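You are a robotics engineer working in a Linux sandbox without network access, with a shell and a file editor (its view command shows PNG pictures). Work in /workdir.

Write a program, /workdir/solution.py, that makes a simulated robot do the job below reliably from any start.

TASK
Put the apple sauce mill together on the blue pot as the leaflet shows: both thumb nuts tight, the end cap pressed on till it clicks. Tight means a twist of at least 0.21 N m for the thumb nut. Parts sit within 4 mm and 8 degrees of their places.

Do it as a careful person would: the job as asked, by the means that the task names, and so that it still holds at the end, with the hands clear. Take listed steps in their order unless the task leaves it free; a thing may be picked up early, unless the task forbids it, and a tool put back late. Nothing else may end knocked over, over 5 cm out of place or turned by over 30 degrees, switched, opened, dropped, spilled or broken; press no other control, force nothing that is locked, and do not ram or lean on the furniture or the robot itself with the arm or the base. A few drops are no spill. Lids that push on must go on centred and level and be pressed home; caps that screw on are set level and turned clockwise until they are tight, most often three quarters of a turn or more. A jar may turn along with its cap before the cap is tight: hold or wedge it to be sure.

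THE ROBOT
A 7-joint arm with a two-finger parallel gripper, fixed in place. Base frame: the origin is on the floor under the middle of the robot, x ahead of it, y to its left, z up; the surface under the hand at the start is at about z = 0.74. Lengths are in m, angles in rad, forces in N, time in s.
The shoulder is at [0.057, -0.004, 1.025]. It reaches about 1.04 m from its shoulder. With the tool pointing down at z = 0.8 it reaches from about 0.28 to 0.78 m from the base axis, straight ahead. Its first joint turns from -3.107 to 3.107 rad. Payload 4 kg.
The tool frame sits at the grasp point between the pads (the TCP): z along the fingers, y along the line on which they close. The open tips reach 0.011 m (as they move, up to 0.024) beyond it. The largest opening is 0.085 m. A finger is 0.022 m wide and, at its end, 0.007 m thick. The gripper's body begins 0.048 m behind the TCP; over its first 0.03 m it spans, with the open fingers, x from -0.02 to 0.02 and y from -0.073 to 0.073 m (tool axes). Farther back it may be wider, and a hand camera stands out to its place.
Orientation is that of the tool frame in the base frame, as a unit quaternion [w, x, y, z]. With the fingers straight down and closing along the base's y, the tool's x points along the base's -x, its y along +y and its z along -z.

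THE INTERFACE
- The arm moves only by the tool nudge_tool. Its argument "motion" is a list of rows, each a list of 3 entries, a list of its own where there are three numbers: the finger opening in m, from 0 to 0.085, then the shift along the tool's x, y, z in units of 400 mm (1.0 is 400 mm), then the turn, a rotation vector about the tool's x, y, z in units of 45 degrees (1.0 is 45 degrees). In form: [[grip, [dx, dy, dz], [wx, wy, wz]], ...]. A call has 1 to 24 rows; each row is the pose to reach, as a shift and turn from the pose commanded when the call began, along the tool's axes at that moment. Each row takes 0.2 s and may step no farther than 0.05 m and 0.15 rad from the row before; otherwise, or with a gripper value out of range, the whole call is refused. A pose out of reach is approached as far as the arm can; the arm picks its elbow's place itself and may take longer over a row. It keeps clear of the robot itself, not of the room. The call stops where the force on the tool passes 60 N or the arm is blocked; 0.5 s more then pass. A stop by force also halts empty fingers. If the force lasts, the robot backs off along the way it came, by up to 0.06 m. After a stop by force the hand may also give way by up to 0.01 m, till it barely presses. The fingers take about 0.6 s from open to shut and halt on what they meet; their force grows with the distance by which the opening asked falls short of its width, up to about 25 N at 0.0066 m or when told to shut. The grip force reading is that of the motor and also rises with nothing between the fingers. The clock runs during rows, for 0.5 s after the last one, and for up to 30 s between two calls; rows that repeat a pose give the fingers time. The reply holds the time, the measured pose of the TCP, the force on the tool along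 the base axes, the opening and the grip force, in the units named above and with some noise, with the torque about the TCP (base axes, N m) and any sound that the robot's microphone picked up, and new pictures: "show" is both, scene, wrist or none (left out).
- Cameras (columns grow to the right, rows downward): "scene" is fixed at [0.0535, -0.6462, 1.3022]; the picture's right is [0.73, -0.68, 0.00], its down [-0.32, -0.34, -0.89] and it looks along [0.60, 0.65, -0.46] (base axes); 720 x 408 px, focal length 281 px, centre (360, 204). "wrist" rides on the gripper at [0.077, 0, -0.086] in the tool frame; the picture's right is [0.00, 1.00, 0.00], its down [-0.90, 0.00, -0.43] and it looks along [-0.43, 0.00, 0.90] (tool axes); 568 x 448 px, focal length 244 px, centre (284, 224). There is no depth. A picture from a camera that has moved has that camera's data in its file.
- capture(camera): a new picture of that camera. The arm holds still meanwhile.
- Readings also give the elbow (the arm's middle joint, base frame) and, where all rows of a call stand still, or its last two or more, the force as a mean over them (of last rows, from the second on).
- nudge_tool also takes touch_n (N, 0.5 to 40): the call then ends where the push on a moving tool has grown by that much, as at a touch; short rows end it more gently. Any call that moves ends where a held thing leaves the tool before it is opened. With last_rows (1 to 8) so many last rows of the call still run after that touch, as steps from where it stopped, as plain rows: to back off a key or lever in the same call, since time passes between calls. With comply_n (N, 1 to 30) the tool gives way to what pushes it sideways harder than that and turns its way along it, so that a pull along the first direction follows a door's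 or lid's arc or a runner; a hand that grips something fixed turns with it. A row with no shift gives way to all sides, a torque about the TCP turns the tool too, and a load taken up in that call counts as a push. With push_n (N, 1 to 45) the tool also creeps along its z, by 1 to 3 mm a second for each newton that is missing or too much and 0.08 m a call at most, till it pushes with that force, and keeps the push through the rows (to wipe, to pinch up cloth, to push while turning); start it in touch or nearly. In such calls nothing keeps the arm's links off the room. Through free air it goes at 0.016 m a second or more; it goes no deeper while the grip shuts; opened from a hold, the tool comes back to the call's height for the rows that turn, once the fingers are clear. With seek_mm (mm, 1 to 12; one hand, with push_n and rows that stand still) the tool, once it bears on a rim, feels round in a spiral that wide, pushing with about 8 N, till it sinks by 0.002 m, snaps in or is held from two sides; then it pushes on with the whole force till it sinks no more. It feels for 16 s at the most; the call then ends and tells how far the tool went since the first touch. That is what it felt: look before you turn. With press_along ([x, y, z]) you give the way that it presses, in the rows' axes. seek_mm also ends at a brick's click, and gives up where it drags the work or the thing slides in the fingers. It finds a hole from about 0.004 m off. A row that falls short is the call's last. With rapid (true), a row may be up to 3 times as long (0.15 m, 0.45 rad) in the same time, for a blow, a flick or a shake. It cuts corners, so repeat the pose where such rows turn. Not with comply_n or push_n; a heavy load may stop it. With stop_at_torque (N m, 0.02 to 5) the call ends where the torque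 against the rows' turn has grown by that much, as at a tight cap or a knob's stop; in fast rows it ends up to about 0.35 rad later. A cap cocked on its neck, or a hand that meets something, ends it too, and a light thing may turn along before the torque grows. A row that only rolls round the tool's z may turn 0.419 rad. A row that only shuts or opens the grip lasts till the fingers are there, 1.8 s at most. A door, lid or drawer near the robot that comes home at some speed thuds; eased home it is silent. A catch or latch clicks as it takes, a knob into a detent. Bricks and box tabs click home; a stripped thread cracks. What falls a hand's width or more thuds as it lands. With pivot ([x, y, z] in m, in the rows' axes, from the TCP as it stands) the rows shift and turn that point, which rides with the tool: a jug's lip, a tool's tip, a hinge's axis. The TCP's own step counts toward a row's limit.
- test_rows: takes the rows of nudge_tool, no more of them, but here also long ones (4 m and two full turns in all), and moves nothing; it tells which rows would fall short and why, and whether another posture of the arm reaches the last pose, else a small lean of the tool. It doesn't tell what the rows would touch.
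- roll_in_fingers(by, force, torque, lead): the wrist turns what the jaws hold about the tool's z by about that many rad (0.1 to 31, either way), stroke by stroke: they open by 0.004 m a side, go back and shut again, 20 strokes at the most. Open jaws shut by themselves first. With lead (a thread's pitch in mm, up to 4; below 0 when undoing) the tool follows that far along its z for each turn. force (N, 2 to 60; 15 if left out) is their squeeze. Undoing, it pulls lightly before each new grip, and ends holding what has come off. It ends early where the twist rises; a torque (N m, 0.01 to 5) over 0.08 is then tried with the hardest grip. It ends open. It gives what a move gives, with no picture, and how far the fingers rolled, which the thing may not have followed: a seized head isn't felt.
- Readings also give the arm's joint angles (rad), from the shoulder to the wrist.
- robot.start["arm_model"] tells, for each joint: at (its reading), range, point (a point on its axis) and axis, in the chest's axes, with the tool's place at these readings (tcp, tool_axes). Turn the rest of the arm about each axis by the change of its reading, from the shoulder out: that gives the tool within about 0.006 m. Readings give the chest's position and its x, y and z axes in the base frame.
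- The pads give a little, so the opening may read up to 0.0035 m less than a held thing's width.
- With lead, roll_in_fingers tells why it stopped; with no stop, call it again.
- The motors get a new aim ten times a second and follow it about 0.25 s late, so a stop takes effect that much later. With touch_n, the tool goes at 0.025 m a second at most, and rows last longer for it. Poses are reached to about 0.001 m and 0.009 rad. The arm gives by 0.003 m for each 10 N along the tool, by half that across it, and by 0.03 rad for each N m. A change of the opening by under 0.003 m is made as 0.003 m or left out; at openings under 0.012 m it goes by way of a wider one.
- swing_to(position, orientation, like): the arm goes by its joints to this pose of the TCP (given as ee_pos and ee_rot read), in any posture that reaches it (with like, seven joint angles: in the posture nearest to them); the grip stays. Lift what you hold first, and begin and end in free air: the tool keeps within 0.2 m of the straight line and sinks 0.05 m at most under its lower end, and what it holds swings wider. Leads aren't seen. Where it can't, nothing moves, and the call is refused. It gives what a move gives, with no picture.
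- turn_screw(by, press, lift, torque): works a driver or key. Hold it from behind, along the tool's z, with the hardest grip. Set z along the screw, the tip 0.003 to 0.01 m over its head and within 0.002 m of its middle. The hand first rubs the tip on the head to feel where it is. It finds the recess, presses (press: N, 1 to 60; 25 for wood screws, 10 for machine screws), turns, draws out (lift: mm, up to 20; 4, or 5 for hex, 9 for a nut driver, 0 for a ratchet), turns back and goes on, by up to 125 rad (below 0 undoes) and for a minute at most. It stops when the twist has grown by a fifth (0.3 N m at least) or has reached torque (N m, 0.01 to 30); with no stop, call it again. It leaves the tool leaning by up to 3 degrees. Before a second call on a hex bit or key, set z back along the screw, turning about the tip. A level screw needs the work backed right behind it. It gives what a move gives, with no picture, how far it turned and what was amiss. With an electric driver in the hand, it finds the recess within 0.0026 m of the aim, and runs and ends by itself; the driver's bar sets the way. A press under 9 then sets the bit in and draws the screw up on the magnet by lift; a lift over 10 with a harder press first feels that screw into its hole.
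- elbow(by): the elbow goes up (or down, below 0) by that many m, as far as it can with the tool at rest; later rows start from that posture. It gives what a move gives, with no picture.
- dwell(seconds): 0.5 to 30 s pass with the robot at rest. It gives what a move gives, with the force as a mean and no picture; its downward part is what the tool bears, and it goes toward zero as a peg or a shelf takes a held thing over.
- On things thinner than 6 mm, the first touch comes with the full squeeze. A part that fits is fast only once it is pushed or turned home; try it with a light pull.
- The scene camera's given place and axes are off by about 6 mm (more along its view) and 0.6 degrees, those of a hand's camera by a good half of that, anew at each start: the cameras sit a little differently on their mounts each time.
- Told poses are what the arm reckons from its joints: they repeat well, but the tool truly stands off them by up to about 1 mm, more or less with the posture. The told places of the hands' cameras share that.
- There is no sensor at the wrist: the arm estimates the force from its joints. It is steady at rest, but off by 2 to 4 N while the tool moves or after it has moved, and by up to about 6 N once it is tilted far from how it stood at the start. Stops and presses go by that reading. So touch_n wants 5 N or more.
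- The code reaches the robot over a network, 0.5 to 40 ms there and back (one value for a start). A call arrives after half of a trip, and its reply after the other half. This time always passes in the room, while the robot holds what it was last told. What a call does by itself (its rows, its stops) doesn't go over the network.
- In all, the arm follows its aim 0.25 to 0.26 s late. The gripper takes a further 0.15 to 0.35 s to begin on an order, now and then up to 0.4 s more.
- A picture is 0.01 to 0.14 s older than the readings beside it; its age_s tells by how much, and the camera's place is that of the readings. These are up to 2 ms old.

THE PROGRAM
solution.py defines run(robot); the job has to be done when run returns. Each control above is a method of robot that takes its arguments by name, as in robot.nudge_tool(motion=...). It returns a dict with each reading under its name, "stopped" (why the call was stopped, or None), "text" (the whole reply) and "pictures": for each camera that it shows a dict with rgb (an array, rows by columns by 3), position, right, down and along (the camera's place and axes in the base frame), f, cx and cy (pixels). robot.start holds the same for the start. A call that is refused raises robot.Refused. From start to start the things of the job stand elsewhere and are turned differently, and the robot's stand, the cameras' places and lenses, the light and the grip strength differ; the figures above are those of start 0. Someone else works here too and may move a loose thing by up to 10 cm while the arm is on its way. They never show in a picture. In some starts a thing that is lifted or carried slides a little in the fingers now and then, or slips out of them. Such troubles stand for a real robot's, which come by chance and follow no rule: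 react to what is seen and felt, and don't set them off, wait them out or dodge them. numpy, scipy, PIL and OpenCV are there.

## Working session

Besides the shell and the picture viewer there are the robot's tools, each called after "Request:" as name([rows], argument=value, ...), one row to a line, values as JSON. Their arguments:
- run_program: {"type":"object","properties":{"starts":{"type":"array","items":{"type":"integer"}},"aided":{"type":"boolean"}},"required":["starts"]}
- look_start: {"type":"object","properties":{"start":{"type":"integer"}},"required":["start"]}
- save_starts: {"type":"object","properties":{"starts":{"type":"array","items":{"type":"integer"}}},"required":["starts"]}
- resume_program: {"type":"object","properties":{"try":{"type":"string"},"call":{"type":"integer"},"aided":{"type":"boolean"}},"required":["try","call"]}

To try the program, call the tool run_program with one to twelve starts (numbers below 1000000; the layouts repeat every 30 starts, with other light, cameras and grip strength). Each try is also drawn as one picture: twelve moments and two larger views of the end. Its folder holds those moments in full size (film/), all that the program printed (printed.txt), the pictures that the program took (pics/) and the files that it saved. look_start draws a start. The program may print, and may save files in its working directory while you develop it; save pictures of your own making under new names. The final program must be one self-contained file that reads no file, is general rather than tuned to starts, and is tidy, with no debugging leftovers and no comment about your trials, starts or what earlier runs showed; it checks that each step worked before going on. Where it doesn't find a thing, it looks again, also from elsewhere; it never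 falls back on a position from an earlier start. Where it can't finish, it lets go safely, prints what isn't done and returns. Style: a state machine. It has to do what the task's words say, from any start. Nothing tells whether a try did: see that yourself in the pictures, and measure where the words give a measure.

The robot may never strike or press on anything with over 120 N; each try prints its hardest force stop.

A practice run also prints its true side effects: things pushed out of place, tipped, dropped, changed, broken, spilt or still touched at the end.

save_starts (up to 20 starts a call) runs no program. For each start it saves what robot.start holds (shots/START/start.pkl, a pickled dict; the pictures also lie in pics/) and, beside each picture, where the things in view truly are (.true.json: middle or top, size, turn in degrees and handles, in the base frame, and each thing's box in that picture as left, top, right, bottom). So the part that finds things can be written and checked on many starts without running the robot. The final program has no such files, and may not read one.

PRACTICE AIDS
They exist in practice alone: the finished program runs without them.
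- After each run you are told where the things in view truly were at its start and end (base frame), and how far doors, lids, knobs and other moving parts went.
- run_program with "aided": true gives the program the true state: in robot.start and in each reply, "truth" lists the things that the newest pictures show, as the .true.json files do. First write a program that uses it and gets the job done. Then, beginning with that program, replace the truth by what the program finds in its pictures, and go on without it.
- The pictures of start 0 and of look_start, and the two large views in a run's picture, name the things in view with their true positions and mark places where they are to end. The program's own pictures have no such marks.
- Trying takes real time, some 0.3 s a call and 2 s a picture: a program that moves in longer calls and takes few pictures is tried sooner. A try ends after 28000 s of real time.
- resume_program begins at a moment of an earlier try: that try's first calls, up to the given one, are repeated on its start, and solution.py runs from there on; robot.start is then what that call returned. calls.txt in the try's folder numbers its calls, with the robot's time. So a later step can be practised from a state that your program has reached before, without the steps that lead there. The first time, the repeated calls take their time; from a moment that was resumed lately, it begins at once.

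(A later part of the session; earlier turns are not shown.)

```bash
cd /workdir && cat src/10_geometry.py src/20_models.py src/30_vision.py
```

```text
from collections import Counter, namedtuple
from functools import cached_property
from itertools import product

import cv2
import numpy as np
from scipy.spatial import cKDTree
from scipy.spatial.transform import Rotation

MM = 0.001
TABLE = 0.74
UP = np.array([0.0, 0.0, 1.0])


# ---------------------------------------------------------------- poses (4 x 4 matrices)

def pose(at=(0, 0, 0), turn=(0, 0, 0)):
    """A pose from a position and a rotation vector."""
    T = np.eye(4)
    T[:3, :3] = cv2.Rodrigues(np.array(turn, float))[0]
    T[:3, 3] = at
    return T


def shift(x=0.0, y=0.0, z=0.0):
    return pose((x, y, z))


def rot_x(a):
    return pose(turn=(a, 0, 0))


def rot_y(a):
    return pose(turn=(0, a, 0))


def rot_z(a):
    return pose(turn=(0, 0, a))


def inv(T):
    out = np.eye(4)
    out[:3, :3] = T[:3, :3].T
    out[:3, 3] = -T[:3, :3].T @ T[:3, 3]
    return out


def apply(T, points):
    return np.asarray(points) @ T[:3, :3].T + T[:3, 3]


def moved(T, by=(0, 0, 0), turn=(0, 0, 0)):
    """T shifted, and turned about its own origin, in the axes of the frame it is given in."""
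    out = pose(turn=turn) @ T
    out[:3, 3] = T[:3, 3] + by
    return out


def lifted(T, by):
    return moved(T, (0, 0, by))


def drawn_back(T, by):
    return T @ shift(z=-by)


def turn_between(A, B):
    """The rotation vector from A to B, in A's axes."""
    return Rotation.from_matrix(A[:3, :3].T @ B[:3, :3]).as_rotvec()


def distance(A, B):
    return float(np.linalg.norm(A[:3, 3] - B[:3, 3]))


def yaw_of(T):
    return float(np.arctan2(T[1, 0], T[0, 0]))


def lean_of(T):
    return float(np.arccos(np.clip(T[2, 2], -1, 1)))


def wrap(a, period=2 * np.pi):
    return (a + period / 2) % period - period / 2


def unit(v):
    return v / np.maximum(np.linalg.norm(v, axis=-1, keepdims=True), 1e-12)


# ---------------------------------------------------------------- shapes

class Shape:
    """A surface as triangles, and as short pieces of edge with the normals of the faces beside them."""

    FIELDS = ("point", "tangent", "length", "left", "right", "sharp", "weight", "triangles")

    def __init__(self, **arrays):
        self.__dict__.update(arrays)

    def __add__(self, other):
        return Shape(**{k: np.concatenate([getattr(self, k), getattr(other, k)]) for k in self.FIELDS})

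    def placed(self, T):
        R = T[:3, :3].T
        return Shape(**dict(self.__dict__, point=apply(T, self.point), triangles=apply(T, self.triangles),
                            tangent=self.tangent @ R, left=self.left @ R, right=self.right @ R))

    def twice(self):
        """The shape together with its copy half a turn round."""
        return self + self.placed(rot_z(np.pi))

    def outline(self, eye):
        """Indices of the pieces that show as edges from a point, the shape's own cover left aside."""
        to_eye = eye - self.point
        a = np.einsum("ij,ij->i", self.left, to_eye) > 0
        b = np.einsum("ij,ij->i", self.right, to_eye) > 0
        return np.flatnonzero(np.where(self.sharp, a | b, a != b) & (self.weight > 0))


def pieces(count):
    return max(1, int(np.ceil(count)))


def make_shape(edges, quads, spacing):
    """edges: (from, to, normal, normal, sharp, weight); quads: four corners each; all in mm."""
    rows = []
    for a, b, left, right, sharp, weight in edges:
        length = np.linalg.norm(b - a)
        n = pieces(length / spacing)
        rows += [(MM * (a + (b - a) * (i + 0.5) / n), (b - a) / length, MM * length / n, left, right, sharp, weight)
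                 for i in range(n)]
    quads = MM * np.array(quads, float)
    columns = [np.array(c) for c in zip(*rows)] + [np.concatenate([quads[:, :3], quads[:, [0, 2, 3]]])]
    return Shape(**dict(zip(Shape.FIELDS, columns)))


def lathe(profile, sides=32, spacing=2.0):
    """A turned shape. profile: (radius, height[, weight of that rim]) in mm, outward along the foot, then up."""
    def ring(r, z, angles):
        return np.c_[r * np.cos(angles), r * np.sin(angles), np.full(len(angles), z)]

    angles = np.arange(sides + 1) * 2 * np.pi / sides
    rings = [ring(p[0] / np.cos(np.pi / sides), p[1], angles) for p in profile]
    normals = [unit(ring(b[1] - a[1], a[0] - b[0], angles + np.pi / sides)) for a, b in zip(profile, profile[1:])]
    edges, quads = [], []
    for i, p in enumerate(profile):
        below, above = normals[max(i - 1, 0)], normals[min(i, len(normals) - 1)]
        sharp = below is above or below[0] @ above[0] < 0.8
        for k in range(sides):
            if p[0] > 0:
                edges.append((rings[i][k], rings[i][k + 1], below[k], above[k], sharp, p[2] if len(p) > 2 else 1))
            if i < len(normals):
                quads.append([rings[i][k], rings[i][k + 1], rings[i + 1][k + 1], rings[i + 1][k]])
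                if abs(above[0, 2]) < 0.95:
                    edges.append((rings[i][k], rings[i + 1][k], above[k], above[(k - 1) % sides], False, 1))
    return make_shape(edges, quads, spacing)


def block(x, y, z, foot=1.0, spacing=2.0):
    """A box between two limits on each axis, in mm; foot is the weight of its lower edges."""
    low, high = ([np.array([x[i], y[j], h], float) for i, j in ((0, 0), (1, 0), (1, 1), (0, 1))] for h in z)
    sides = [np.array(n, float) for n in ((0, -1, 0), (1, 0, 0), (0, 1, 0), (-1, 0, 0))]
    edges, quads = [], [low[::-1], high]
    for k in range(4):
        m = (k + 1) % 4
        edges += [(high[k], high[m], UP, sides[k], True, 1), (low[k], low[m], -UP, sides[k], True, foot),
                  (low[k], high[k], sides[k], sides[k - 1], True, foot)]
        quads.append([low[k], low[m], high[m], high[k]])
    return make_shape(edges, quads, spacing)


def sheet(corners, spacing=2.0):
    """A thin plate with the given corners in mm."""
    c = np.array(corners, float)
    edges = [(a, b, UP, -UP, True, 1) for a, b in zip(c, np.roll(c, -1, axis=0))]
    return make_shape(edges, [[c[0], a, b, b] for a, b in zip(c[1:], c[2:])], spacing)


def bore(radius, z, x=0.0, weight=1.0):
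    """The mouth of a hole in an upper face."""
    return lathe([(radius + 0.01, z, 0), (radius, z, weight)], sides=24).placed(shift(MM * x))


def covered(points, triangles):
    """Which points a triangle hides from the origin."""
    if len(points) > 500:
        return np.concatenate([covered(half, triangles) for half in np.array_split(points, 2)])
    a, b, c = triangles[:, 0], triangles[:, 1], triangles[:, 2]
    normal = np.cross(b - a, c - a)
    side = np.einsum("ij,ij->i", normal, a)
    keep = np.abs(side) > 1e-13
    a, b, c, normal, side = a[keep], b[keep], c[keep], normal[keep], side[keep]
    sign = np.sign(side)[:, None]
    near = (points * (1 - 1.2 * MM / np.linalg.norm(points, axis=1, keepdims=True))).astype(np.float32)
    hit = near @ (normal / side[:, None]).T.astype(np.float32) > 1
    for u, v in ((a, b), (b, c), (c, a)):
        hit &= near @ (np.cross(u, v) * sign).T.astype(np.float32) > 0
    return hit.any(axis=1)


# ---------------------------------------------------------------- the hand

CAMERA = pose((0.0762, 0.0, -0.0858)) @ rot_y(-0.4443) @ rot_z(np.pi / 2)


def tip_of(opening):
    """How far the finger tips reach beyond the TCP at an opening."""
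    return np.interp(opening, (0, 0.02, 0.04, 0.06, 0.085), (0.0242, 0.0238, 0.0218, 0.0183, 0.011))


def corners_of(x, y, z):
    return np.array([(i, j, k) for i in x for j in y for k in z])


def finger_ends(opening):
    """The corners of the finger tips, in the tool's frame."""
    return corners_of((-0.011, 0.011), (-opening / 2 - 0.007, opening / 2 + 0.007), (tip_of(opening),))


def hand_hulls(opening):
    """Corner points of convex bodies that hold the fingers and the palm, in the tool's frame."""
    half, tip = opening / 2, tip_of(opening) - 0.001
    pad = corners_of((-0.011, 0.011), (half, half + 0.0075), (tip, tip - 0.038))
    back = corners_of((-0.008, 0.008), (half + 0.003, half + 0.015), (tip - 0.008, tip - 0.04))
    link = np.vstack([corners_of((-0.015, 0.015), (half, half + 0.031), (tip - 0.038, tip - 0.05)),
                      corners_of((-0.02, 0.02), (0.004 + half / 3, 0.075), (-0.07,))])
    palm = corners_of((-0.02, 0.02), (-0.03, 0.03), (-0.053, -0.07))
    return [h * (1, side, 1) for h in (pad, back, link) for side in (1, -1)] + [palm]


def hand_balls(opening):
    """Balls (x, y, z, radius) that fill the fingers, the hand, its camera and the wrist, in the tool's frame."""
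    half, tip = opening / 2, tip_of(opening)
    side = [(x, half + 0.005, tip - z, 0.0055) for x in (-0.006, 0.006) for z in (0.0055, 0.013)]
    side += [(x, half + 0.0075, tip - z, 0.008) for x in (-0.003, 0.003) for z in (0.02, 0.03)]
    side += [(0, half + 0.016, tip - z, 0.016) for z in (0.048, 0.06)] + [(0, y, -0.068, 0.02) for y in (0.015, 0.035, 0.053)]
    middle = [(0, 0, -0.1, 0.04), (0.05, 0, -0.1, 0.028), (0.08, 0, -0.097, 0.028)]
    middle += [(0, 0, -z, 0.048) for z in np.arange(0.135, 0.33, 0.035)]
    return np.vstack([side, np.array(side) * (1, -1, 1, 1), middle])


# ---------------------------------------------------------------- the parts (mm, from the foot's middle)

STUD = 104


def rounded_top(radius, top, fillet):
    return [(radius - fillet * (1 - np.cos(a)), top - fillet * (1 - np.sin(a)))
            for a in np.linspace(0, np.pi / 2, 4)] + [(0, top)]


def pot_shape():
    post = lathe([(7.45, 74.4), (7.45, 121.7), (2.85, 121.7), (2.85, 146, 0), (2, 147), (0, 147)], 16)
    lug = block((78, 119), (-17.7, 17.7), (70.4, 74.4), foot=0.3) + post.placed(shift(STUD * MM))
    return lathe([(77.7, 0, 0.3), (77.7, 79.3), (73, 79.3), (73, 8, 0), (0, 8)], 48, 4) + lug.twice()


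def ears_shape():
    ear = block((85, 119), (-14, 14), (64, 66), foot=0.5) + bore(4, 66, STUD, weight=1.5)
    ear.weight = ear.weight * (ear.point[:, 0] > 87 * MM)
    return ear.twice()


def hopper_shape():
    wall = [(54, 0, 0.3), (54, 12, 0), (86.7, 66), (84.6, 66), (52.2, 9.7, 0.5), (52.2, 2.8, 0.5), (43, 2.8), (43, 0, 0)]
    return lathe(wall, 48, 4) + ears_shape()


def disc_shape():
    return lathe([(0, 0), (50.6, 0, 0.3), (50.6, 3), (10, 3), (10, 20), (4.5, 20), (3.3, 19), (3.3, 8, 0), (0, 8)], 40, 3)


def rotor_shape():
    blade = sheet([(12, -8.7, 16.8), (40.3, -24, 2.8), (47.2, 0, 14.8), (40.2, 24, 26.4), (12, 8.6, 24.9)])
    shaft = lathe([(0, 0), (2.8, 0, 0), (2.8, 15, 0), (12.5, 15), (12.5, 27), (5, 27), (5, 73), (0, 73)], 24)
    pin = lathe([(2.8, 84), (2.8, 94, 0), (2, 95), (0, 95)], 16)
    return shaft + block((-3.5, 3.5), (-3.5, 3.5), (73, 84)) + pin + blade.twice()


def nut_shape():
    wheel = [(3.3, 0), (7.5, 0, 0.7), (7.5, 4.9, 0.5), (13.3, 4.9), (13.3, 17.8), (3.2, 17.8), (3.2, 0, 0)]
    return lathe(wheel, 24, 1.5) + bore(6.3, 17.8)


def crank_shape():
    hole = sheet([(-4.2, -4.2, 12.1), (4.2, -4.2, 12.1), (4.2, 4.2, 12.1), (-4.2, 4.2, 12.1)])
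    knob = lathe([(7.3, 5), (11.85, 17)] + rounded_top(11.85, 42, 5), 24).placed(shift(64 * MM))
    return block((-11, 11), (-11, 11), (0, 12.1), 0.3) + hole + block((11, 72.5), (-7.8, 7.8), (0, 5), 0.3) + knob


SHAPES = {
    "pot": pot_shape(),
    "hopper": hopper_shape(),
    "ears": ears_shape(),
    "disc": disc_shape(),
    "rotor": rotor_shape(),
    "sleeve": lathe([(5.6, 0), (10.4, 0), (10.4, 30), (5.6, 30), (5.6, 0, 0)], 24, 1.5),
    "bar": block((-119, 119), (-12, 12), (0, 10), 0.3) + bore(5.5, 10) + bore(3.6, 10, STUD).twice(),
    "nut": nut_shape(),
    "crank": crank_shape(),
    "cap": lathe([(0, 10, 0), (3.1, 10, 0), (3.1, 0, 2), (9.3, 0)] + rounded_top(9.3, 16, 3), 24, 1.5),
}


def fibonacci_sphere(count):
    z = 1 - (2 * np.arange(count) + 1) / count
    a = np.arange(count) * np.pi * (3 - np.sqrt(5))
    return np.c_[np.sqrt(1 - z * z) * np.cos(a), np.sqrt(1 - z * z) * np.sin(a), z].astype(np.float32)


SIDES = fibonacci_sphere(150)


def thinned(points, cell):
    return points[np.unique(np.round(points / cell), axis=0, return_index=True)[1]]


def cloud_of(shape):
    """Points all over a shape's surface."""
    a, b, c = shape.triangles.transpose(1, 0, 2)
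    area = np.linalg.norm(np.cross(b - a, c - a), axis=1) / 2
    random = np.random.default_rng(0)
    count = int(area.sum() / (2 * MM) ** 2)
    chosen = shape.triangles[random.choice(len(area), count, p=area / area.sum())]
    return thinned(np.vstack([shape.point, np.einsum("ij,ijk->ik", random.dirichlet([1, 1, 1], count), chosen)]), 0.003)


class Kind:
    """What is known about a part before it is seen.

    period: the turn about its axis after which it looks the same (0: any turn). spots: points inside it
    with the paint they show. rests: which way is up, in its own axes, in each way that it can lie.
    """

    def __init__(self, name, period, spots, rests=()):
        self.name, self.shape, self.period = name, SHAPES[name], period
        self.paints = [s[0] for s in spots]
        self.spots = MM * np.array([s[1:] for s in spots], float)
        self.middle = (self.shape.point.min(axis=0) + self.shape.point.max(axis=0)) / 2
        self.size = float(np.linalg.norm(self.shape.point - self.middle, axis=1).max())
        self.cloud = cloud_of(self.shape)
        self.rests = [self.resting(unit(np.array(up, float))) for up in (UP, *rests)]
        self.sketches = np.array([self.sketch(side) for side in SIDES], np.float32)

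    def resting(self, up):
        """The pose in which the part lies on the table with that side up."""
        axis = unit(np.cross(up, UP) + [1e-9, 0, 0])
        return shift(z=TABLE - (self.shape.point @ up).min()) @ pose(turn=axis * np.arccos(up[2]))

    def at_rest(self, T):
        """Whether a pose is exactly one of those on the table; the rotor's are not known well enough for that."""
        return self.name != "rotor" and any(np.allclose(T[2], rest[2], atol=1e-6) for rest in self.rests)

    def sketch(self, side, count=64):
        """Evenly spread points of the edges that show from one side, and their tangents."""
        shape, eye = self.shape, self.middle + 0.3 * side
        index = shape.outline(eye)
        index = index[~covered(shape.point[index] - eye, shape.triangles - eye)]
        seen = np.cumsum((shape.weight * shape.length)[index] * np.linalg.norm(np.cross(shape.tangent[index], side), axis=1))
        index = index[np.searchsorted(seen, (np.arange(count) + 0.5) / count * seen[-1])]
        return shape.point[index], shape.tangent[index]


def around(paint, radius, z, count=4):
    return [(paint, radius * np.cos(a), radius * np.sin(a), z) for a in np.arange(count) * 2 * np.pi / count]


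KINDS = {kind.name: kind for kind in (
    Kind("pot", np.pi, [("blue", x, y, 74) for x in (90, -90) for y in (0, 12, -12)]),
    Kind("hopper", np.pi, around("steel", 85, 66, 8)),
    Kind("ears", np.pi, around("steel", STUD, 66, 2)),
    Kind("disc", 0, [("steel", 0, 0, 10)] + around("steel", 36, 3)),
    Kind("rotor", np.pi, [("steel", 0, 0, z) for z in (22, 50, 85)] + around("steel", 36, 17, 2),
         [(-0.271, -0.455, 0.848), (-0.074, 0.964, -0.254)]),
    Kind("sleeve", 0, [("green", 0, 0, 15)] + around("green", 8, 24), [(1, 0, 0)]),
    Kind("bar", np.pi, [("red", x, 0, 8) for x in (20, -20, 60, -60, 92, -92)]),
    Kind("nut", 0, [("black", 0, 0, 8)] + around("black", 10, 14), [(1, 0, 0), (0, 0, -1), (-0.65, 0, 0.76)]),
    Kind("crank", 2 * np.pi, [("wood", 64, 0, 28), ("steel", 0, 0, 8), ("steel", 25, 0, 3)],
         [(0.013, 1, 0), (0.013, -1, 0), (0.407, 0, -0.913)]),
    Kind("cap", 0, [("yellow", 0, 0, 9)], [(1, 0, 0), (0, 0, -1)]),
)}


# ---------------------------------------------------------------- pictures

FINE = 8192


def rigid(position, x, y, z):
    u, _, vt = np.linalg.svd(np.stack([x, y, z], axis=1))
    T = np.eye(4)
    T[:3, :3], T[:3, 3] = u @ vt, position
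    return T


def sample(image, uv, mode=cv2.INTER_LINEAR):
    """The image's values at an array of pixel positions; zero outside."""
    flat = uv.reshape(-1, 2).astype(np.float32)
    padded = np.zeros((-(-max(len(flat), 1) // 1024) * 1024, 2), np.float32)
    padded[:len(flat)] = flat
    out = cv2.remap(image, padded.reshape(-1, 1024, 2), None, mode)
    return out.reshape(len(padded), -1)[:len(flat)].reshape(uv.shape[:-1] + image.shape[2:])


class View:
    """A picture of the hand's camera, with the pose it was taken from and its colour gradients."""

    def __init__(self, picture, opening, mount):
        self.rgb = picture["rgb"]
        self.f = picture["f"]
        self.centre = np.array([picture["cx"], picture["cy"]], np.float32) - 0.5
        self.told = rigid(*(picture[k] for k in ("position", "right", "down", "along")))
        self.opening = opening
        self.remount(mount)
        smooth = cv2.GaussianBlur(self.rgb.astype(np.float32), (0, 0), 0.7)
        level = cv2.GaussianBlur(smooth.mean(axis=2), (0, 0), 3)[..., None] + 25
        gx, gy = (cv2.Scharr(smooth, cv2.CV_32F, dx, 1 - dx, scale=1 / 32) / level for dx in (1, 0))
        self.grain = float(np.median(np.linalg.norm(gx[:250], axis=2)))
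        self.gradients = [np.round(g * FINE).astype(np.int16) for g in (gx, gy)]

    @cached_property
    def tensor(self):
        """At each pixel: cosine and sine of twice the angle of an edge's normal, and its strength; up to 127."""
        gx, gy = (g / np.float32(FINE) for g in self.gradients)
        xx, yy, xy = ((a * b).sum(axis=2) for a, b in ((gx, gx), (gy, gy), (gx, gy)))
        tensor = np.dstack([xx - yy, 2 * xy, xx + yy]) / (xx + yy + (2.5 * self.grain + 0.015) ** 2)[..., None]
        return np.round(127 * tensor).astype(np.int8)

    @cached_property
    def paints(self):
        return {name: np.round(255 * match).astype(np.uint8) for name, match in paints_of(self).items()}

    def remount(self, mount):
        """Takes on a correction of the camera's told place on the hand."""
        self.camera = self.told @ mount
        self.free = self.clear_of_hand(mount)
        self.open = self.free.copy()
        self.fields = {}

    def edge_directions(self, uv, blur):
        """The first two numbers of the tensor, up to 1, for the edges within about blur of these pixels."""
        level = int(np.clip(np.round(2 * np.log2(max(blur, 1))), 0, 6))
        if level not in self.fields:
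            blur = 2 ** (level / 2)
            field = (self.tensor[..., :2] * self.open[..., None]).astype(np.float32)
            field = cv2.GaussianBlur(field, (0, 0), blur) * (0.7 + 0.5 * blur)
            field /= np.maximum(np.hypot(field[..., :1], field[..., 1:]) / 127, 1)
            self.fields[level] = np.round(field + 127).astype(np.uint8)
        return sample(self.fields[level], uv) / np.float32(127) - 1

    def hide(self, shape, T):
        """Leaves what a known thing covers out of later searches."""
        mask = np.ones_like(self.open)
        for corners in np.round(self.project(apply(T, shape.triangles))).clip(-2000, 2000).astype(np.int32):
            cv2.fillConvexPoly(mask, corners, 0)
        self.open *= cv2.erode(mask, np.ones((5, 5), np.uint8))
        self.fields = {}

    def clear_of_hand(self, mount):
        mask = np.ones(self.rgb.shape[:2], np.uint8)
        for hull in hand_hulls(self.opening):
            corners = self.pixels(apply(inv(CAMERA @ mount), hull))
            cv2.fillConvexPoly(mask, cv2.convexHull(np.round(corners).astype(np.int32)), 0)
        return cv2.erode(mask, np.ones((5, 5), np.uint8), borderValue=0)

    def pixels(self, points):
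        """Pixel positions of points in the camera's frame."""
        return points[..., :2] * (float(self.f) / np.maximum(points[..., 2:], 0.005)) + self.centre

    def project(self, points):
        return self.pixels(apply(inv(self.camera), points))

    def on_level(self, uv, z):
        """Where the rays through pixels meet a level plane."""
        rays = np.concatenate([(uv - self.centre) / self.f, np.ones(uv.shape[:-1] + (1,))], axis=-1)
        rays = rays @ self.camera[:3, :3].T
        return self.camera[:3, 3] + rays * (z - self.camera[2, 3]) / np.minimum(rays[..., 2:], -1e-3)

    def edges(self, shape, T, cover=None, masked=True):
        """The pieces of a shape at T (camera frame) that show: indices, pixels, normals and weights."""
        index = shape.outline(inv(T)[:3, 3])
        points = apply(T, shape.point[index])
        uv = self.pixels(points)
        seen = sample(self.free if masked else np.ones_like(self.free), uv, cv2.INTER_NEAREST) > 0
        triangles = apply(T, shape.triangles)
        if cover is not None:
            triangles = np.concatenate([triangles, apply(inv(self.camera), cover)])
        seen[seen] = ~covered(points[seen], triangles)
        index, points, uv = index[seen], points[seen], uv[seen]
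        along = self.pixels(points + shape.tangent[index] @ T[:3, :3].T * shape.length[index, None]) - uv
        weight = shape.weight[index] * np.minimum(np.linalg.norm(along, axis=1), 4) / 4
        return index, uv, unit(along[:, ::-1] * [1, -1]), weight

    def nearest_edges(self, uv, normal, reach):
        """For each pixel, how far along its normal the likeliest edge lies, and how clear it is (0 to 1)."""
        steps = np.arange(-np.ceil(4 * reach + 2), np.ceil(4 * reach + 2) + 1) / 2
        spots = uv[:, None] + steps[:, None] * normal[:, None]
        gx, gy = (sample(g, spots, cv2.INTER_CUBIC) / FINE for g in self.gradients)
        nx, ny = normal[:, None, :1], normal[:, None, 1:]
        across, along = np.linalg.norm(gx * nx + gy * ny, axis=2), np.linalg.norm(gx * ny - gy * nx, axis=2)
        before, here, after = across[:, :-2], across[:, 1:-1], across[:, 2:]
        clear = here ** 2 / (here ** 2 + 6 * along[:, 1:-1] ** 2 + (2 * self.grain + 0.008) ** 2)
        clear *= (here > before) & (here >= after)
        offset = steps[1:-1] + 0.25 * (after - before) / np.maximum(2 * here - before - after, 1e-9)
        best = np.argmax(clear * here ** 0.3 * np.exp(-0.5 * (offset / reach) ** 2), axis=1)[:, None]
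        clear = np.take_along_axis(clear, best, 1)[:, 0]
        return np.take_along_axis(offset, best, 1)[:, 0] * (clear > 0), clear


def adjust(sights, spread, reaches, start=None):
    """Finds the numbers x that lay the shapes' edges on those of the pictures.

    sights(x) lists (view, shape, pose in the camera's frame, options of View.edges); spread is how far each
    number may stray from 0. Gives x, the share of the edges that were met, and x's standard errors.
    """
    spread = np.asarray(spread, float)
    x = np.zeros(len(spread)) if start is None else start / spread
    share, normal_matrix = 0.0, np.eye(len(x))
    for reach in reaches:
        now = sights(x * spread)
        nudged = [sights((x + 0.01 * e) * spread) for e in np.eye(len(x))]
        rows = []
        for k, (view, shape, T, options) in enumerate(now):
            index, uv, normal, weight = view.edges(shape, T, **options)
            slopes = [((view.pixels(apply(s[k][2], s[k][1].point[index])) - uv) * normal).sum(1) / 0.01
                      for s in nudged]
            rows.append(np.column_stack([weight, *view.nearest_edges(uv, normal, reach), *slopes]))
        rows = np.concatenate(rows)
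        weight, offset, clear, J = rows[:, 0], rows[:, 1], rows[:, 2], rows[:, 3:]
        step = np.zeros(len(x))
        for _ in range(5):
            w = weight * clear / (1 + ((offset - J @ step) / (0.6 * reach)) ** 2) ** 2 / (0.3 + 0.4 * reach) ** 2
            normal_matrix = J.T @ (J * w[:, None]) + np.eye(len(x))
            step = np.linalg.solve(normal_matrix, J.T @ (w * offset) - x)
        x = x + step
        share = (weight * clear * np.exp(-0.5 * ((offset - J @ step) / 0.8) ** 2)).sum() / (weight.sum() + 3)
    return x * spread, float(share), np.sqrt(np.diag(np.linalg.inv(normal_matrix))) * spread
```

```bash
cd /workdir && cat src/35_finder.py src/40_hand.py
```

```text
# ---------------------------------------------------------------- finding parts

WIDE = (6, 4, 3, 2, 1.5, 1, 0.7)
PADS = shift(z=0.016)


def ramp(value, none, full):
    return np.clip((value - none) / (full - none), 0, 1)


def paints_of(view):
    """For each paint, how well each pixel matches it; colours are taken relative to the table's."""
    image = np.log(cv2.GaussianBlur(view.rgb.astype(np.float32), (0, 0), 1) + 8)
    image -= np.median(image[view.free > 0], axis=0)
    red, blue, light = image[..., 0] - image[..., 1], image[..., 2] - image[..., 1], image.mean(axis=2)
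    busy = cv2.dilate(view.tensor[..., 2] / np.float32(127), np.ones((5, 5), np.uint8))
    return {
        "red": ramp(red, 0.3, 0.55),
        "blue": ramp(blue - red, 0.25, 0.5),
        "green": ramp(-red - blue, 0.45, 0.8) * ramp(-red, 0.1, 0.3),
        "yellow": ramp(-blue, 0.35, 0.6) * ramp(red, 0, 0.08) * ramp(image[..., 1], -1.2, -0.9),
        "wood": ramp(-blue, 0.1, 0.2) * ramp(red, 0.06, 0.13) * ramp(red, 0.6, 0.4),
        "black": ramp(-light, 0.45, 0.85) * ramp(np.abs(red), 0.35, 0.2),
        "steel": ramp(busy, 0.2, 0.5) * ramp(np.abs(red), 0.25, 0.12) * ramp(np.abs(blue - 0.05), 0.3, 0.2),
    }


def seen_from(view, poses):
    return (inv(view.camera) @ poses).astype(np.float32)


def paint_rating(views, kind, poses, count=None):
    """How well the part's spots show their paints at each pose (0 to 1)."""
    if len(poses) > 20000:
        return np.concatenate([paint_rating(views, kind, half, count) for half in np.array_split(poses, 2)])
    total, seen = np.zeros((2, len(poses)))
    for view in views:
        C = seen_from(view, poses)
        for paint, spot in list(zip(kind.paints, kind.spots.astype(np.float32)))[:count]:
            uv = view.pixels(C[:, :3, :3] @ spot + C[:, :3, 3])
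            free = sample(view.open, uv, cv2.INTER_NEAREST)
            total += sample(view.paints[paint], uv, cv2.INTER_NEAREST) * free / 255
            seen += free
    return total / (seen + 0.2 * len(kind.paints[:count]))


def edge_rating(views, kind, poses, slack, every=1):
    """How well the pictures' edges run along the part's at each pose, give or take slack (m)."""
    if len(poses) > 1500:
        return np.concatenate([edge_rating(views, kind, half, slack, every) for half in np.array_split(poses, 2)])
    total, seen = np.zeros((2, len(poses)))
    for view in views:
        C = seen_from(view, poses)
        middle = C[:, :3, :3] @ kind.middle.astype(np.float32) + C[:, :3, 3]
        off = np.abs(view.pixels(middle) - view.centre) - kind.size * view.f / np.maximum(middle[:, 2:], 0.05)
        near = np.flatnonzero((off < view.centre).all(axis=1))
        if not len(near):
            continue
        C, middle = C[near], middle[near]
        back = C[:, :3, :3].transpose(0, 2, 1)
        sketch = kind.sketches[np.argmax(-(back @ middle[..., None])[..., 0] @ SIDES.T, axis=1), :, ::every]
        points, tangents = sketch[:, 0] @ back + C[:, None, :3, 3], sketch[:, 1] @ back
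        du, dv = (tangents[..., i] * points[..., 2] - points[..., i] * tangents[..., 2] for i in (0, 1))
        uv = view.pixels(points)
        field = view.edge_directions(uv, slack * view.f / np.median(middle[:, 2]))
        free = sample(view.open, uv, cv2.INTER_NEAREST)
        along = (field[..., 0] * (dv * dv - du * du) - field[..., 1] * 2 * du * dv) / (du * du + dv * dv + 1e-12)
        total[near] += (along * free).mean(axis=1)
        seen[near] += free.mean(axis=1)
    return total / (seen + 0.7)


def rating(views, kind, poses, slack):
    """Paints and edges together; of many poses only the promising ones are rated in full."""
    paint = ramp(paint_rating(views, kind, poses), 0.1, 0.7)
    good = np.flatnonzero(paint > min(0.8, 0.5 * paint.max(initial=0)))
    if len(good) > 8000:
        good = good[np.argsort(-edge_rating(views, kind, poses[good], slack, 4))[:8000]]
    out = np.zeros(len(poses))
    out[good] = edge_rating(views, kind, poses[good], slack) * paint[good]
    return out


def best_few(kind, poses, scores, count, apart):
    """The best poses, no two of them closer than apart."""
    order = np.argsort(-scores)[:3000]
    order = order[scores[order] > 0]
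    marks = kind.spots[[0, -1] if kind.period else [0]]
    where = (poses[order, None, :3, :3] @ marks[..., None])[..., 0] + poses[order, None, :3, 3]
    chosen, left = [], np.arange(len(order))
    while len(left) and len(chosen) < count:
        chosen.append(order[left[0]])
        left = left[np.linalg.norm(where[left] - where[left[0]], axis=2).max(axis=1) > apart]
    return poses[chosen]


def freedom(kind, T):
    """Which of the three shifts and three turns are open to a part that lies like this."""
    return np.array([1, 1, 0, 0, 0, kind.period > 0 or abs(T[2, 2]) < 0.99] if kind.at_rest(T) else [1] * 6, float)


def jittered(kind, poses, step, count, random):
    x = random.normal(size=(len(poses), count, 6)) * np.array([freedom(kind, T) for T in poses])[:, None]
    x[:, 0] = 0
    out = np.repeat(poses, count, axis=0)
    x = x.reshape(-1, 6) * step
    middle = out[:, :3, :3] @ kind.middle + out[:, :3, 3]
    out[:, :3, :3] = Rotation.from_rotvec(x[:, 3:] / kind.size).as_matrix() @ out[:, :3, :3]
    out[:, :3, 3] = middle + x[:, :3] - out[:, :3, :3] @ kind.middle
    return out


def first_guesses(views, kind, rest, area, step):
    """Poses all over an area at which the part, lying like rest, shows its paint at its first spot."""
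    x, y = np.meshgrid(*(np.arange(low, high, step) for low, high in area))
    cells = np.c_[x.ravel(), y.ravel(), np.zeros(x.size)]
    rest = moved(rest, -apply(rest, kind.spots[0]) * [1, 1, 0])
    poses = np.tile(rest, (len(cells), 1, 1))
    poses[:, :3, 3] += cells
    cells = cells[paint_rating(views, kind, poses, 1) > 0.4]
    arm = np.linalg.norm(apply(rest, kind.shape.point)[:, :2], axis=1).max()
    turns = pieces(2 * np.pi * arm / (2 * step)) if kind.period or abs(rest[2, 2]) < 0.99 else 1
    poses = np.tile([rot_z(2 * np.pi * k / turns) @ rest for k in range(turns)], (len(cells), 1, 1))
    poses[:, :3, 3] += np.repeat(cells, turns, axis=0)
    return best_few(kind, poses, rating(views, kind, poses, step / 2), 25, 1.5 * step)


def fitted(views, kind, T, spread=0.002, free=None, reaches=(3, 2, 1.5, 1, 0.7), **options):
    """The pose near T that lays the part on the pictures' edges, and the share of its edges that are met."""
    free = freedom(kind, T) if free is None else np.array(free, float)
    spreads = free * spread / np.repeat([1, kind.size], 3)
    open_ = np.flatnonzero(free)

    def placed(x):
        full = np.zeros(6)
        full[open_] = x
        return moved(T @ pose(kind.middle), full[:3], full[3:]) @ pose(-kind.middle)

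    def sights(x):
        P = placed(x)
        return [(view, kind.shape, inv(view.camera) @ P, options) for view in views]

    x, share, _ = adjust(sights, spreads[open_], reaches)
    return placed(x), share


def search(views, kind, area, rests=None, **options):
    """The likeliest pose of a part in an area ((x from, to), (y from, to)), and how sure it is; or None and 0."""
    random = np.random.default_rng(0)
    step = float(np.clip(kind.size / 8, 0.004, 0.012))
    poses = np.concatenate([first_guesses(views, kind, rest, area, step) for rest in rests or kind.rests[:1]])
    for scale, keep in ((0.5, 30), (0.4, 16), (0.3, 8), (0.2, 3)):
        if len(poses):
            poses = jittered(kind, poses, scale * step, 100, random)
            poses = best_few(kind, poses, rating(views, kind, poses, scale * step * 0.7), keep, step)
    if kind.name == "hopper":
        poses = [turned_by_ears(views, fitted(views, kind, T)[0]) for T in poses]
    return max((confirmed(views, kind, T, **options) for T in poses), key=certainty, default=(None, 0.0))


def search_any_way(views, kind, area, *known):
    """Like search, for a part that may have fallen over, lean on something or lie on top of it."""
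    def merit(found):
        T, sure = found
        return 0.0 if T is None else sure - 0.07 * (not kind.at_rest(T)) - 0.02 * (lean_of(T) > 0.1)

    groups = [[rest] for rest in kind.rests] + [[lifted(rest, 0.011) for rest in kind.rests]]
    return max([search(views, kind, area, rests) for rests in groups] + list(known), key=merit)


def search_on(views, kind, middle, heights, cover):
    """Like search, for a part that lies any way in or on something whose triangles are cover."""
    area = [(c - 0.11, c + 0.11) for c in middle[:2]]
    found = [search(views, kind, area, [lifted(rest, height) for rest in kind.rests], cover=cover) for height in heights]
    return max(found, key=certainty)


def certainty(found):
    return found[1]


def turned_by_ears(views, T, span=90):
    """The hopper's pose turned about its axis till its ears, faint beside the rim, lie on the pictures' edges."""
    ears = KINDS["ears"]
    poses = np.array([T @ rot_z(a) for a in np.radians(np.arange(-span, span, 0.5))])
    poses = best_few(ears, poses, edge_rating(views, ears, poses, 0.0012), 10, 0.005)
    return max((fitted(views, ears, P, free=(0, 0, 0, 0, 0, 1)) for P in poses), key=certainty, default=(T, 0))[0]


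def confirmed(views, kind, T, **options):
    """The pose of a part that lies about T, and how sure it is that the part is there (0 to 1)."""
    T, share = fitted(views, kind, T, **options)
    return T, float(np.sqrt(share * max(rating(views, kind, T[None], 0.001)[0], 0)))


def calibrated(views, things):
    """The correction of the camera's place on the hand under which all pictures agree on (shape, pose) things."""
    def sights(x):
        mount = pose(x[:3], x[3:6])
        poses = [moved(T, (*p[:2], 0), p[2] * UP) for (_, T), p in zip(things, x[6:].reshape(-1, 3))]
        return [(view, shape, inv(view.told @ mount) @ T, {}) for view in views for (shape, _), T in zip(things, poses)]

    spread = [0.004] * 3 + [0.008] * 3 + [0.004, 0.004, 0.03] * len(things)
    x, share, _ = adjust(sights, spread, (8, 5, 3, 2, 1.5, 1, 0.7))
    return pose(x[:3], x[3:6]), share


def slid_poses(kind, taken, down, count=12000):
    """Poses in the tool's frame to which a part may have slid, swung or spun between the pads."""
    random = np.random.default_rng(0)
    swing = np.outer(random.normal(size=count) * random.choice([0.02, 0.06, 0.2], count), (0, 1, 0))
    spin = np.outer(random.uniform(-np.pi, np.pi, count) * (kind.name == "rotor"), UP)
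    slid, spun = np.tile(np.eye(4), (2, count, 1, 1))
    slid[:, :3, :3], spun[:, :3, :3] = (Rotation.from_rotvec(turn).as_matrix() for turn in (swing, spin))
    slid[:, :3, 3] = (np.outer(random.uniform(-0.003, 0.035, count), down) + random.normal(0, 0.002, (count, 3))) * (1, 0, 1)
    return PADS @ slid @ inv(PADS) @ taken @ spun


def held_pose(view, kind, taken):
    """A held part's pose in the tool's frame, given how it was taken, and the share of its edges that are met."""
    tool = view.told @ inv(CAMERA)
    eye = inv(view.camera) @ tool

    def fit(guess, spread, reaches=WIDE):
        def placed(x):
            return PADS @ pose(x[:3], x[3:6]) @ inv(PADS) @ guess @ rot_z(x[6])

        x, share, _ = adjust(lambda x: [(view, kind.shape, eye @ placed(x), {})], spread, reaches)
        return placed(x), share

    def oddness(T):
        """Parts slide downward far more readily than any other way, and seldom swing."""
        slide = (T @ inv(taken) @ PADS - PADS)[:3, 3]
        aside = slide - min(slide @ tool[2, :3], 0) * tool[2, :3]
        return 15 * np.linalg.norm(aside) + 0.35 * np.linalg.norm(T[:3, 2] - taken[:3, 2])

    found = [fit(taken, (0.0007, 0.0006, 0.003, 0.012, 0.03, 0.012, 0.01))]
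    if found[0][1] < 0.55:
        poses = slid_poses(kind, taken, -tool[2, :3])
        guesses = best_few(kind, poses, edge_rating([view], kind, tool @ poses, 0.0015), 6, 0.003)
        found += [fit(guess, (0.001, 0.0006, 0.003, 0.012, 0.05, 0.012, 0.05)) for guess in guesses]
    best = max(found, key=lambda f: f[1] - oddness(f[0]) + 0.05 * (f is found[0]))
    if kind.name == "hopper":
        turned = fit(inv(tool) @ turned_by_ears([view], tool @ best[0], 15), (0.001,) * 3 + (0.012,) * 4, WIDE[2:])
        best = max(best, turned, key=certainty)
    return best


def clutter_in(views, area):
    """Points of the wooden and black things that stand about: places that show so in every picture."""
    x, y, z = np.meshgrid(*(np.arange(low, high, 0.008) for low, high in area),
                          TABLE + np.arange(0.012, 0.14, 0.01), indexing="ij")
    points = np.stack([x, y, z], axis=-1).astype(np.float32)
    shown, seen = np.zeros((2,) + x.shape)
    for view in views:
        uv = view.project(points)
        free = sample(view.open, uv, cv2.INTER_NEAREST)
        foreign = (view.paints["wood"] > 150) | (view.paints["black"] > 225)
        shown += free * sample(cv2.dilate(foreign.astype(np.uint8), np.ones((3, 3), np.uint8)), uv, cv2.INTER_NEAREST)
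        seen += free
    solid = (seen >= 2) & (shown >= seen)
    solid[..., 1:] = np.logical_and.accumulate(solid[..., 1:], axis=2)
    return points[solid].astype(float)


# ---------------------------------------------------------------- the arm

SHOULDER = np.array([0.06, 0.0, 1.0247])
UPPER, FORE, WRIST = 0.4208, 0.3143, 0.3095
LOWEST = np.array([-3.0, -2.1, -3.0, 0.33, -2.95, -1.98, -2.95])
HIGHEST = np.array([3.0, 2.1, 3.0, 2.48, 2.95, 1.98, 2.95])
FLIP = np.diag([-1.0, -1.0, 1.0, 1.0])
DOWN = np.diag([1.0, -1.0, -1.0, 1.0])


def tool_at(at, heading, tilt=0.0):
    """The tool pointing down with the camera toward heading; tilt swings the fingers that way too."""
    return pose(at) @ rot_z(heading) @ rot_y(-tilt) @ DOWN


def bearing(at):
    return float(np.arctan2(at[1] - SHOULDER[1], at[0] - SHOULDER[0]))


def radius(at):
    return float(np.hypot(at[0] - SHOULDER[0], at[1] - SHOULDER[1]))


def joints_for(T, like=None):
    """Joint angles for a pose with the elbow straight up: those nearest to like, else the least strained, or None."""
    w = T[:3, 3] - WRIST * T[:3, 2] - SHOULDER
    bend = (w @ w - UPPER ** 2 - FORE ** 2) / (2 * UPPER * FORE)
    q1, q4 = np.arctan2(w[1], w[0]), np.arccos(np.clip(bend, -1, 1))
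    q2 = np.arctan2(np.hypot(w[0], w[1]), w[2]) - np.arctan2(FORE * np.sin(q4), UPPER + FORE * np.cos(q4))
    M = (rot_z(q1) @ rot_y(q2 + q4)).T @ T @ FLIP
    options = [np.array([q1, q2, 0, q4, -np.arctan2(s * M[1, 2], s * M[0, 2]), s * np.arccos(np.clip(M[2, 2], -1, 1)),
                         -np.arctan2(s * M[2, 1], -s * M[2, 0])]) for s in (1, -1)]
    if like is not None:
        return min((like + wrap(q - like) for q in options), key=lambda q: np.abs(q - like).sum())
    return min((q for q in options if np.all(q >= LOWEST) and np.all(q <= HIGHEST)), key=strain, default=None)


def within_reach(T):
    q = joints_for(T, np.zeros(7))
    return LOWEST[3] <= q[3] <= HIGHEST[3] and abs(q[5]) <= HIGHEST[5]


def strain(q):
    return 0.2 * q[4] ** 2 + 0.1 * q[6] ** 2


def tool_for(q):
    return (pose(SHOULDER) @ rot_z(q[0]) @ rot_y(q[1]) @ shift(z=UPPER) @ rot_z(-q[2]) @ rot_y(q[3]) @ shift(z=FORE)
            @ rot_z(-q[4]) @ rot_y(q[5]) @ shift(z=WRIST) @ rot_z(-q[6]) @ FLIP)


def between(A, B, step, turn):
    """Poses along the straight way from A to B, B included."""
    w = turn_between(A, B)
    n = pieces(max(distance(A, B) / step, np.linalg.norm(w) / turn))
    return [moved(A, (B - A)[:3, 3] * t, A[:3, :3] @ w * t) for t in np.arange(1, n + 1) / n]


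class Hand:
    """The robot's controls in terms of poses in the base frame."""

    def __init__(self, robot):
        self.robot = robot
        self.mount = np.eye(4)
        self.bias = np.zeros(3)
        self.grip = 0.085
        self.snaps = 0
        self.take(robot.start)

    def take(self, reply):
        w, x, y, z = reply["ee_rot"]
        self.reading = pose(reply["ee_pos"], Rotation.from_quat([x, y, z, w]).as_rotvec())
        self.force = np.array(reply["ft_force"], float)
        self.width = reply["grip_width"]
        self.joints = np.array(reply["joint angles"], float)
        self.stopped, self.text = reply.get("stopped"), reply.get("text", "")
        self.snaps += any(line.startswith("heard") and ("snap" in line or "click" in line) for line in self.text.split("\n"))

    @property
    def tool(self):
        return moved(self.reading, self.bias)

    def look(self):
        """A picture of the hand's camera, whose told place also refines the tool's."""
        view = View(self.robot.capture(camera="wrist")["pictures"]["wrist"], self.width, self.mount)
        self.bias = (view.told @ inv(CAMERA))[:3, 3] - self.reading[:3, 3]
        return view

    def rows(self, poses, **options):
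        """One call through the poses; False where it was stopped."""
        here = self.tool
        motion = [[float(self.grip), (apply(inv(here), T[:3, 3]) / 0.4).tolist(),
                   (turn_between(here, T) / (np.pi / 4)).tolist()] for T in poses]
        self.take(self.robot.nudge_tool(motion=motion, **options))
        return not self.stopped

    def line(self, goal, step=0.04, turn=0.13, rest=1, **options):
        """Goes straight to a pose; False where it was stopped."""
        while True:
            way = between(self.tool, goal, step, turn)
            if len(way) <= 20:
                return self.rows(way + [goal] * rest, **options)
            if not self.rows(way[:18], **options):
                return False

    def set_grip(self, opening, rest=2):
        self.grip = opening
        self.rows([self.tool] * rest)

    def roll(self, torque):
        """Turns what lies between the fingers clockwise; gives how far, and whether the twist rose to torque."""
        reply = self.robot.roll_in_fingers(by=31, force=15, torque=torque, lead=1)
        self.take(reply)
        self.grip = min(self.width, 0.085)
        return reply["fingers rolled"], "rose to the torque" in self.text

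    def swing(self, goal, joints):
        """Goes to a pose by the straight way between the joint angles: in stages where it bulges, else row by row."""
        start = self.joints
        way = np.array([tool_for(q)[:3, 3] for q in np.linspace(start, joints, 11)])
        bulge = np.linalg.norm(way - np.linspace(way[0], way[-1], 11), axis=1).max()
        if bulge > 0.12 or way[:, 2].min() < min(way[0, 2], way[-1, 2]) - 0.03:
            middle = (start + joints) / 2
            return self.swing(tool_for(middle), middle) and self.swing(goal, joints)
        x, y, z, w = Rotation.from_matrix(goal[:3, :3]).as_quat().tolist()
        try:
            self.take(self.robot.swing_to(position=goal[:3, 3].tolist(), orientation=[w, x, y, z], like=joints.tolist()))
        except self.robot.Refused:
            stages = np.linspace(start, joints, 1 + pieces(np.abs(joints - start).max() / 0.25))
            return all(self.line(T, 0.03, 0.1, rest=0) for T in [*map(tool_for, stages[1:-1]), goal])
        return not self.stopped
```

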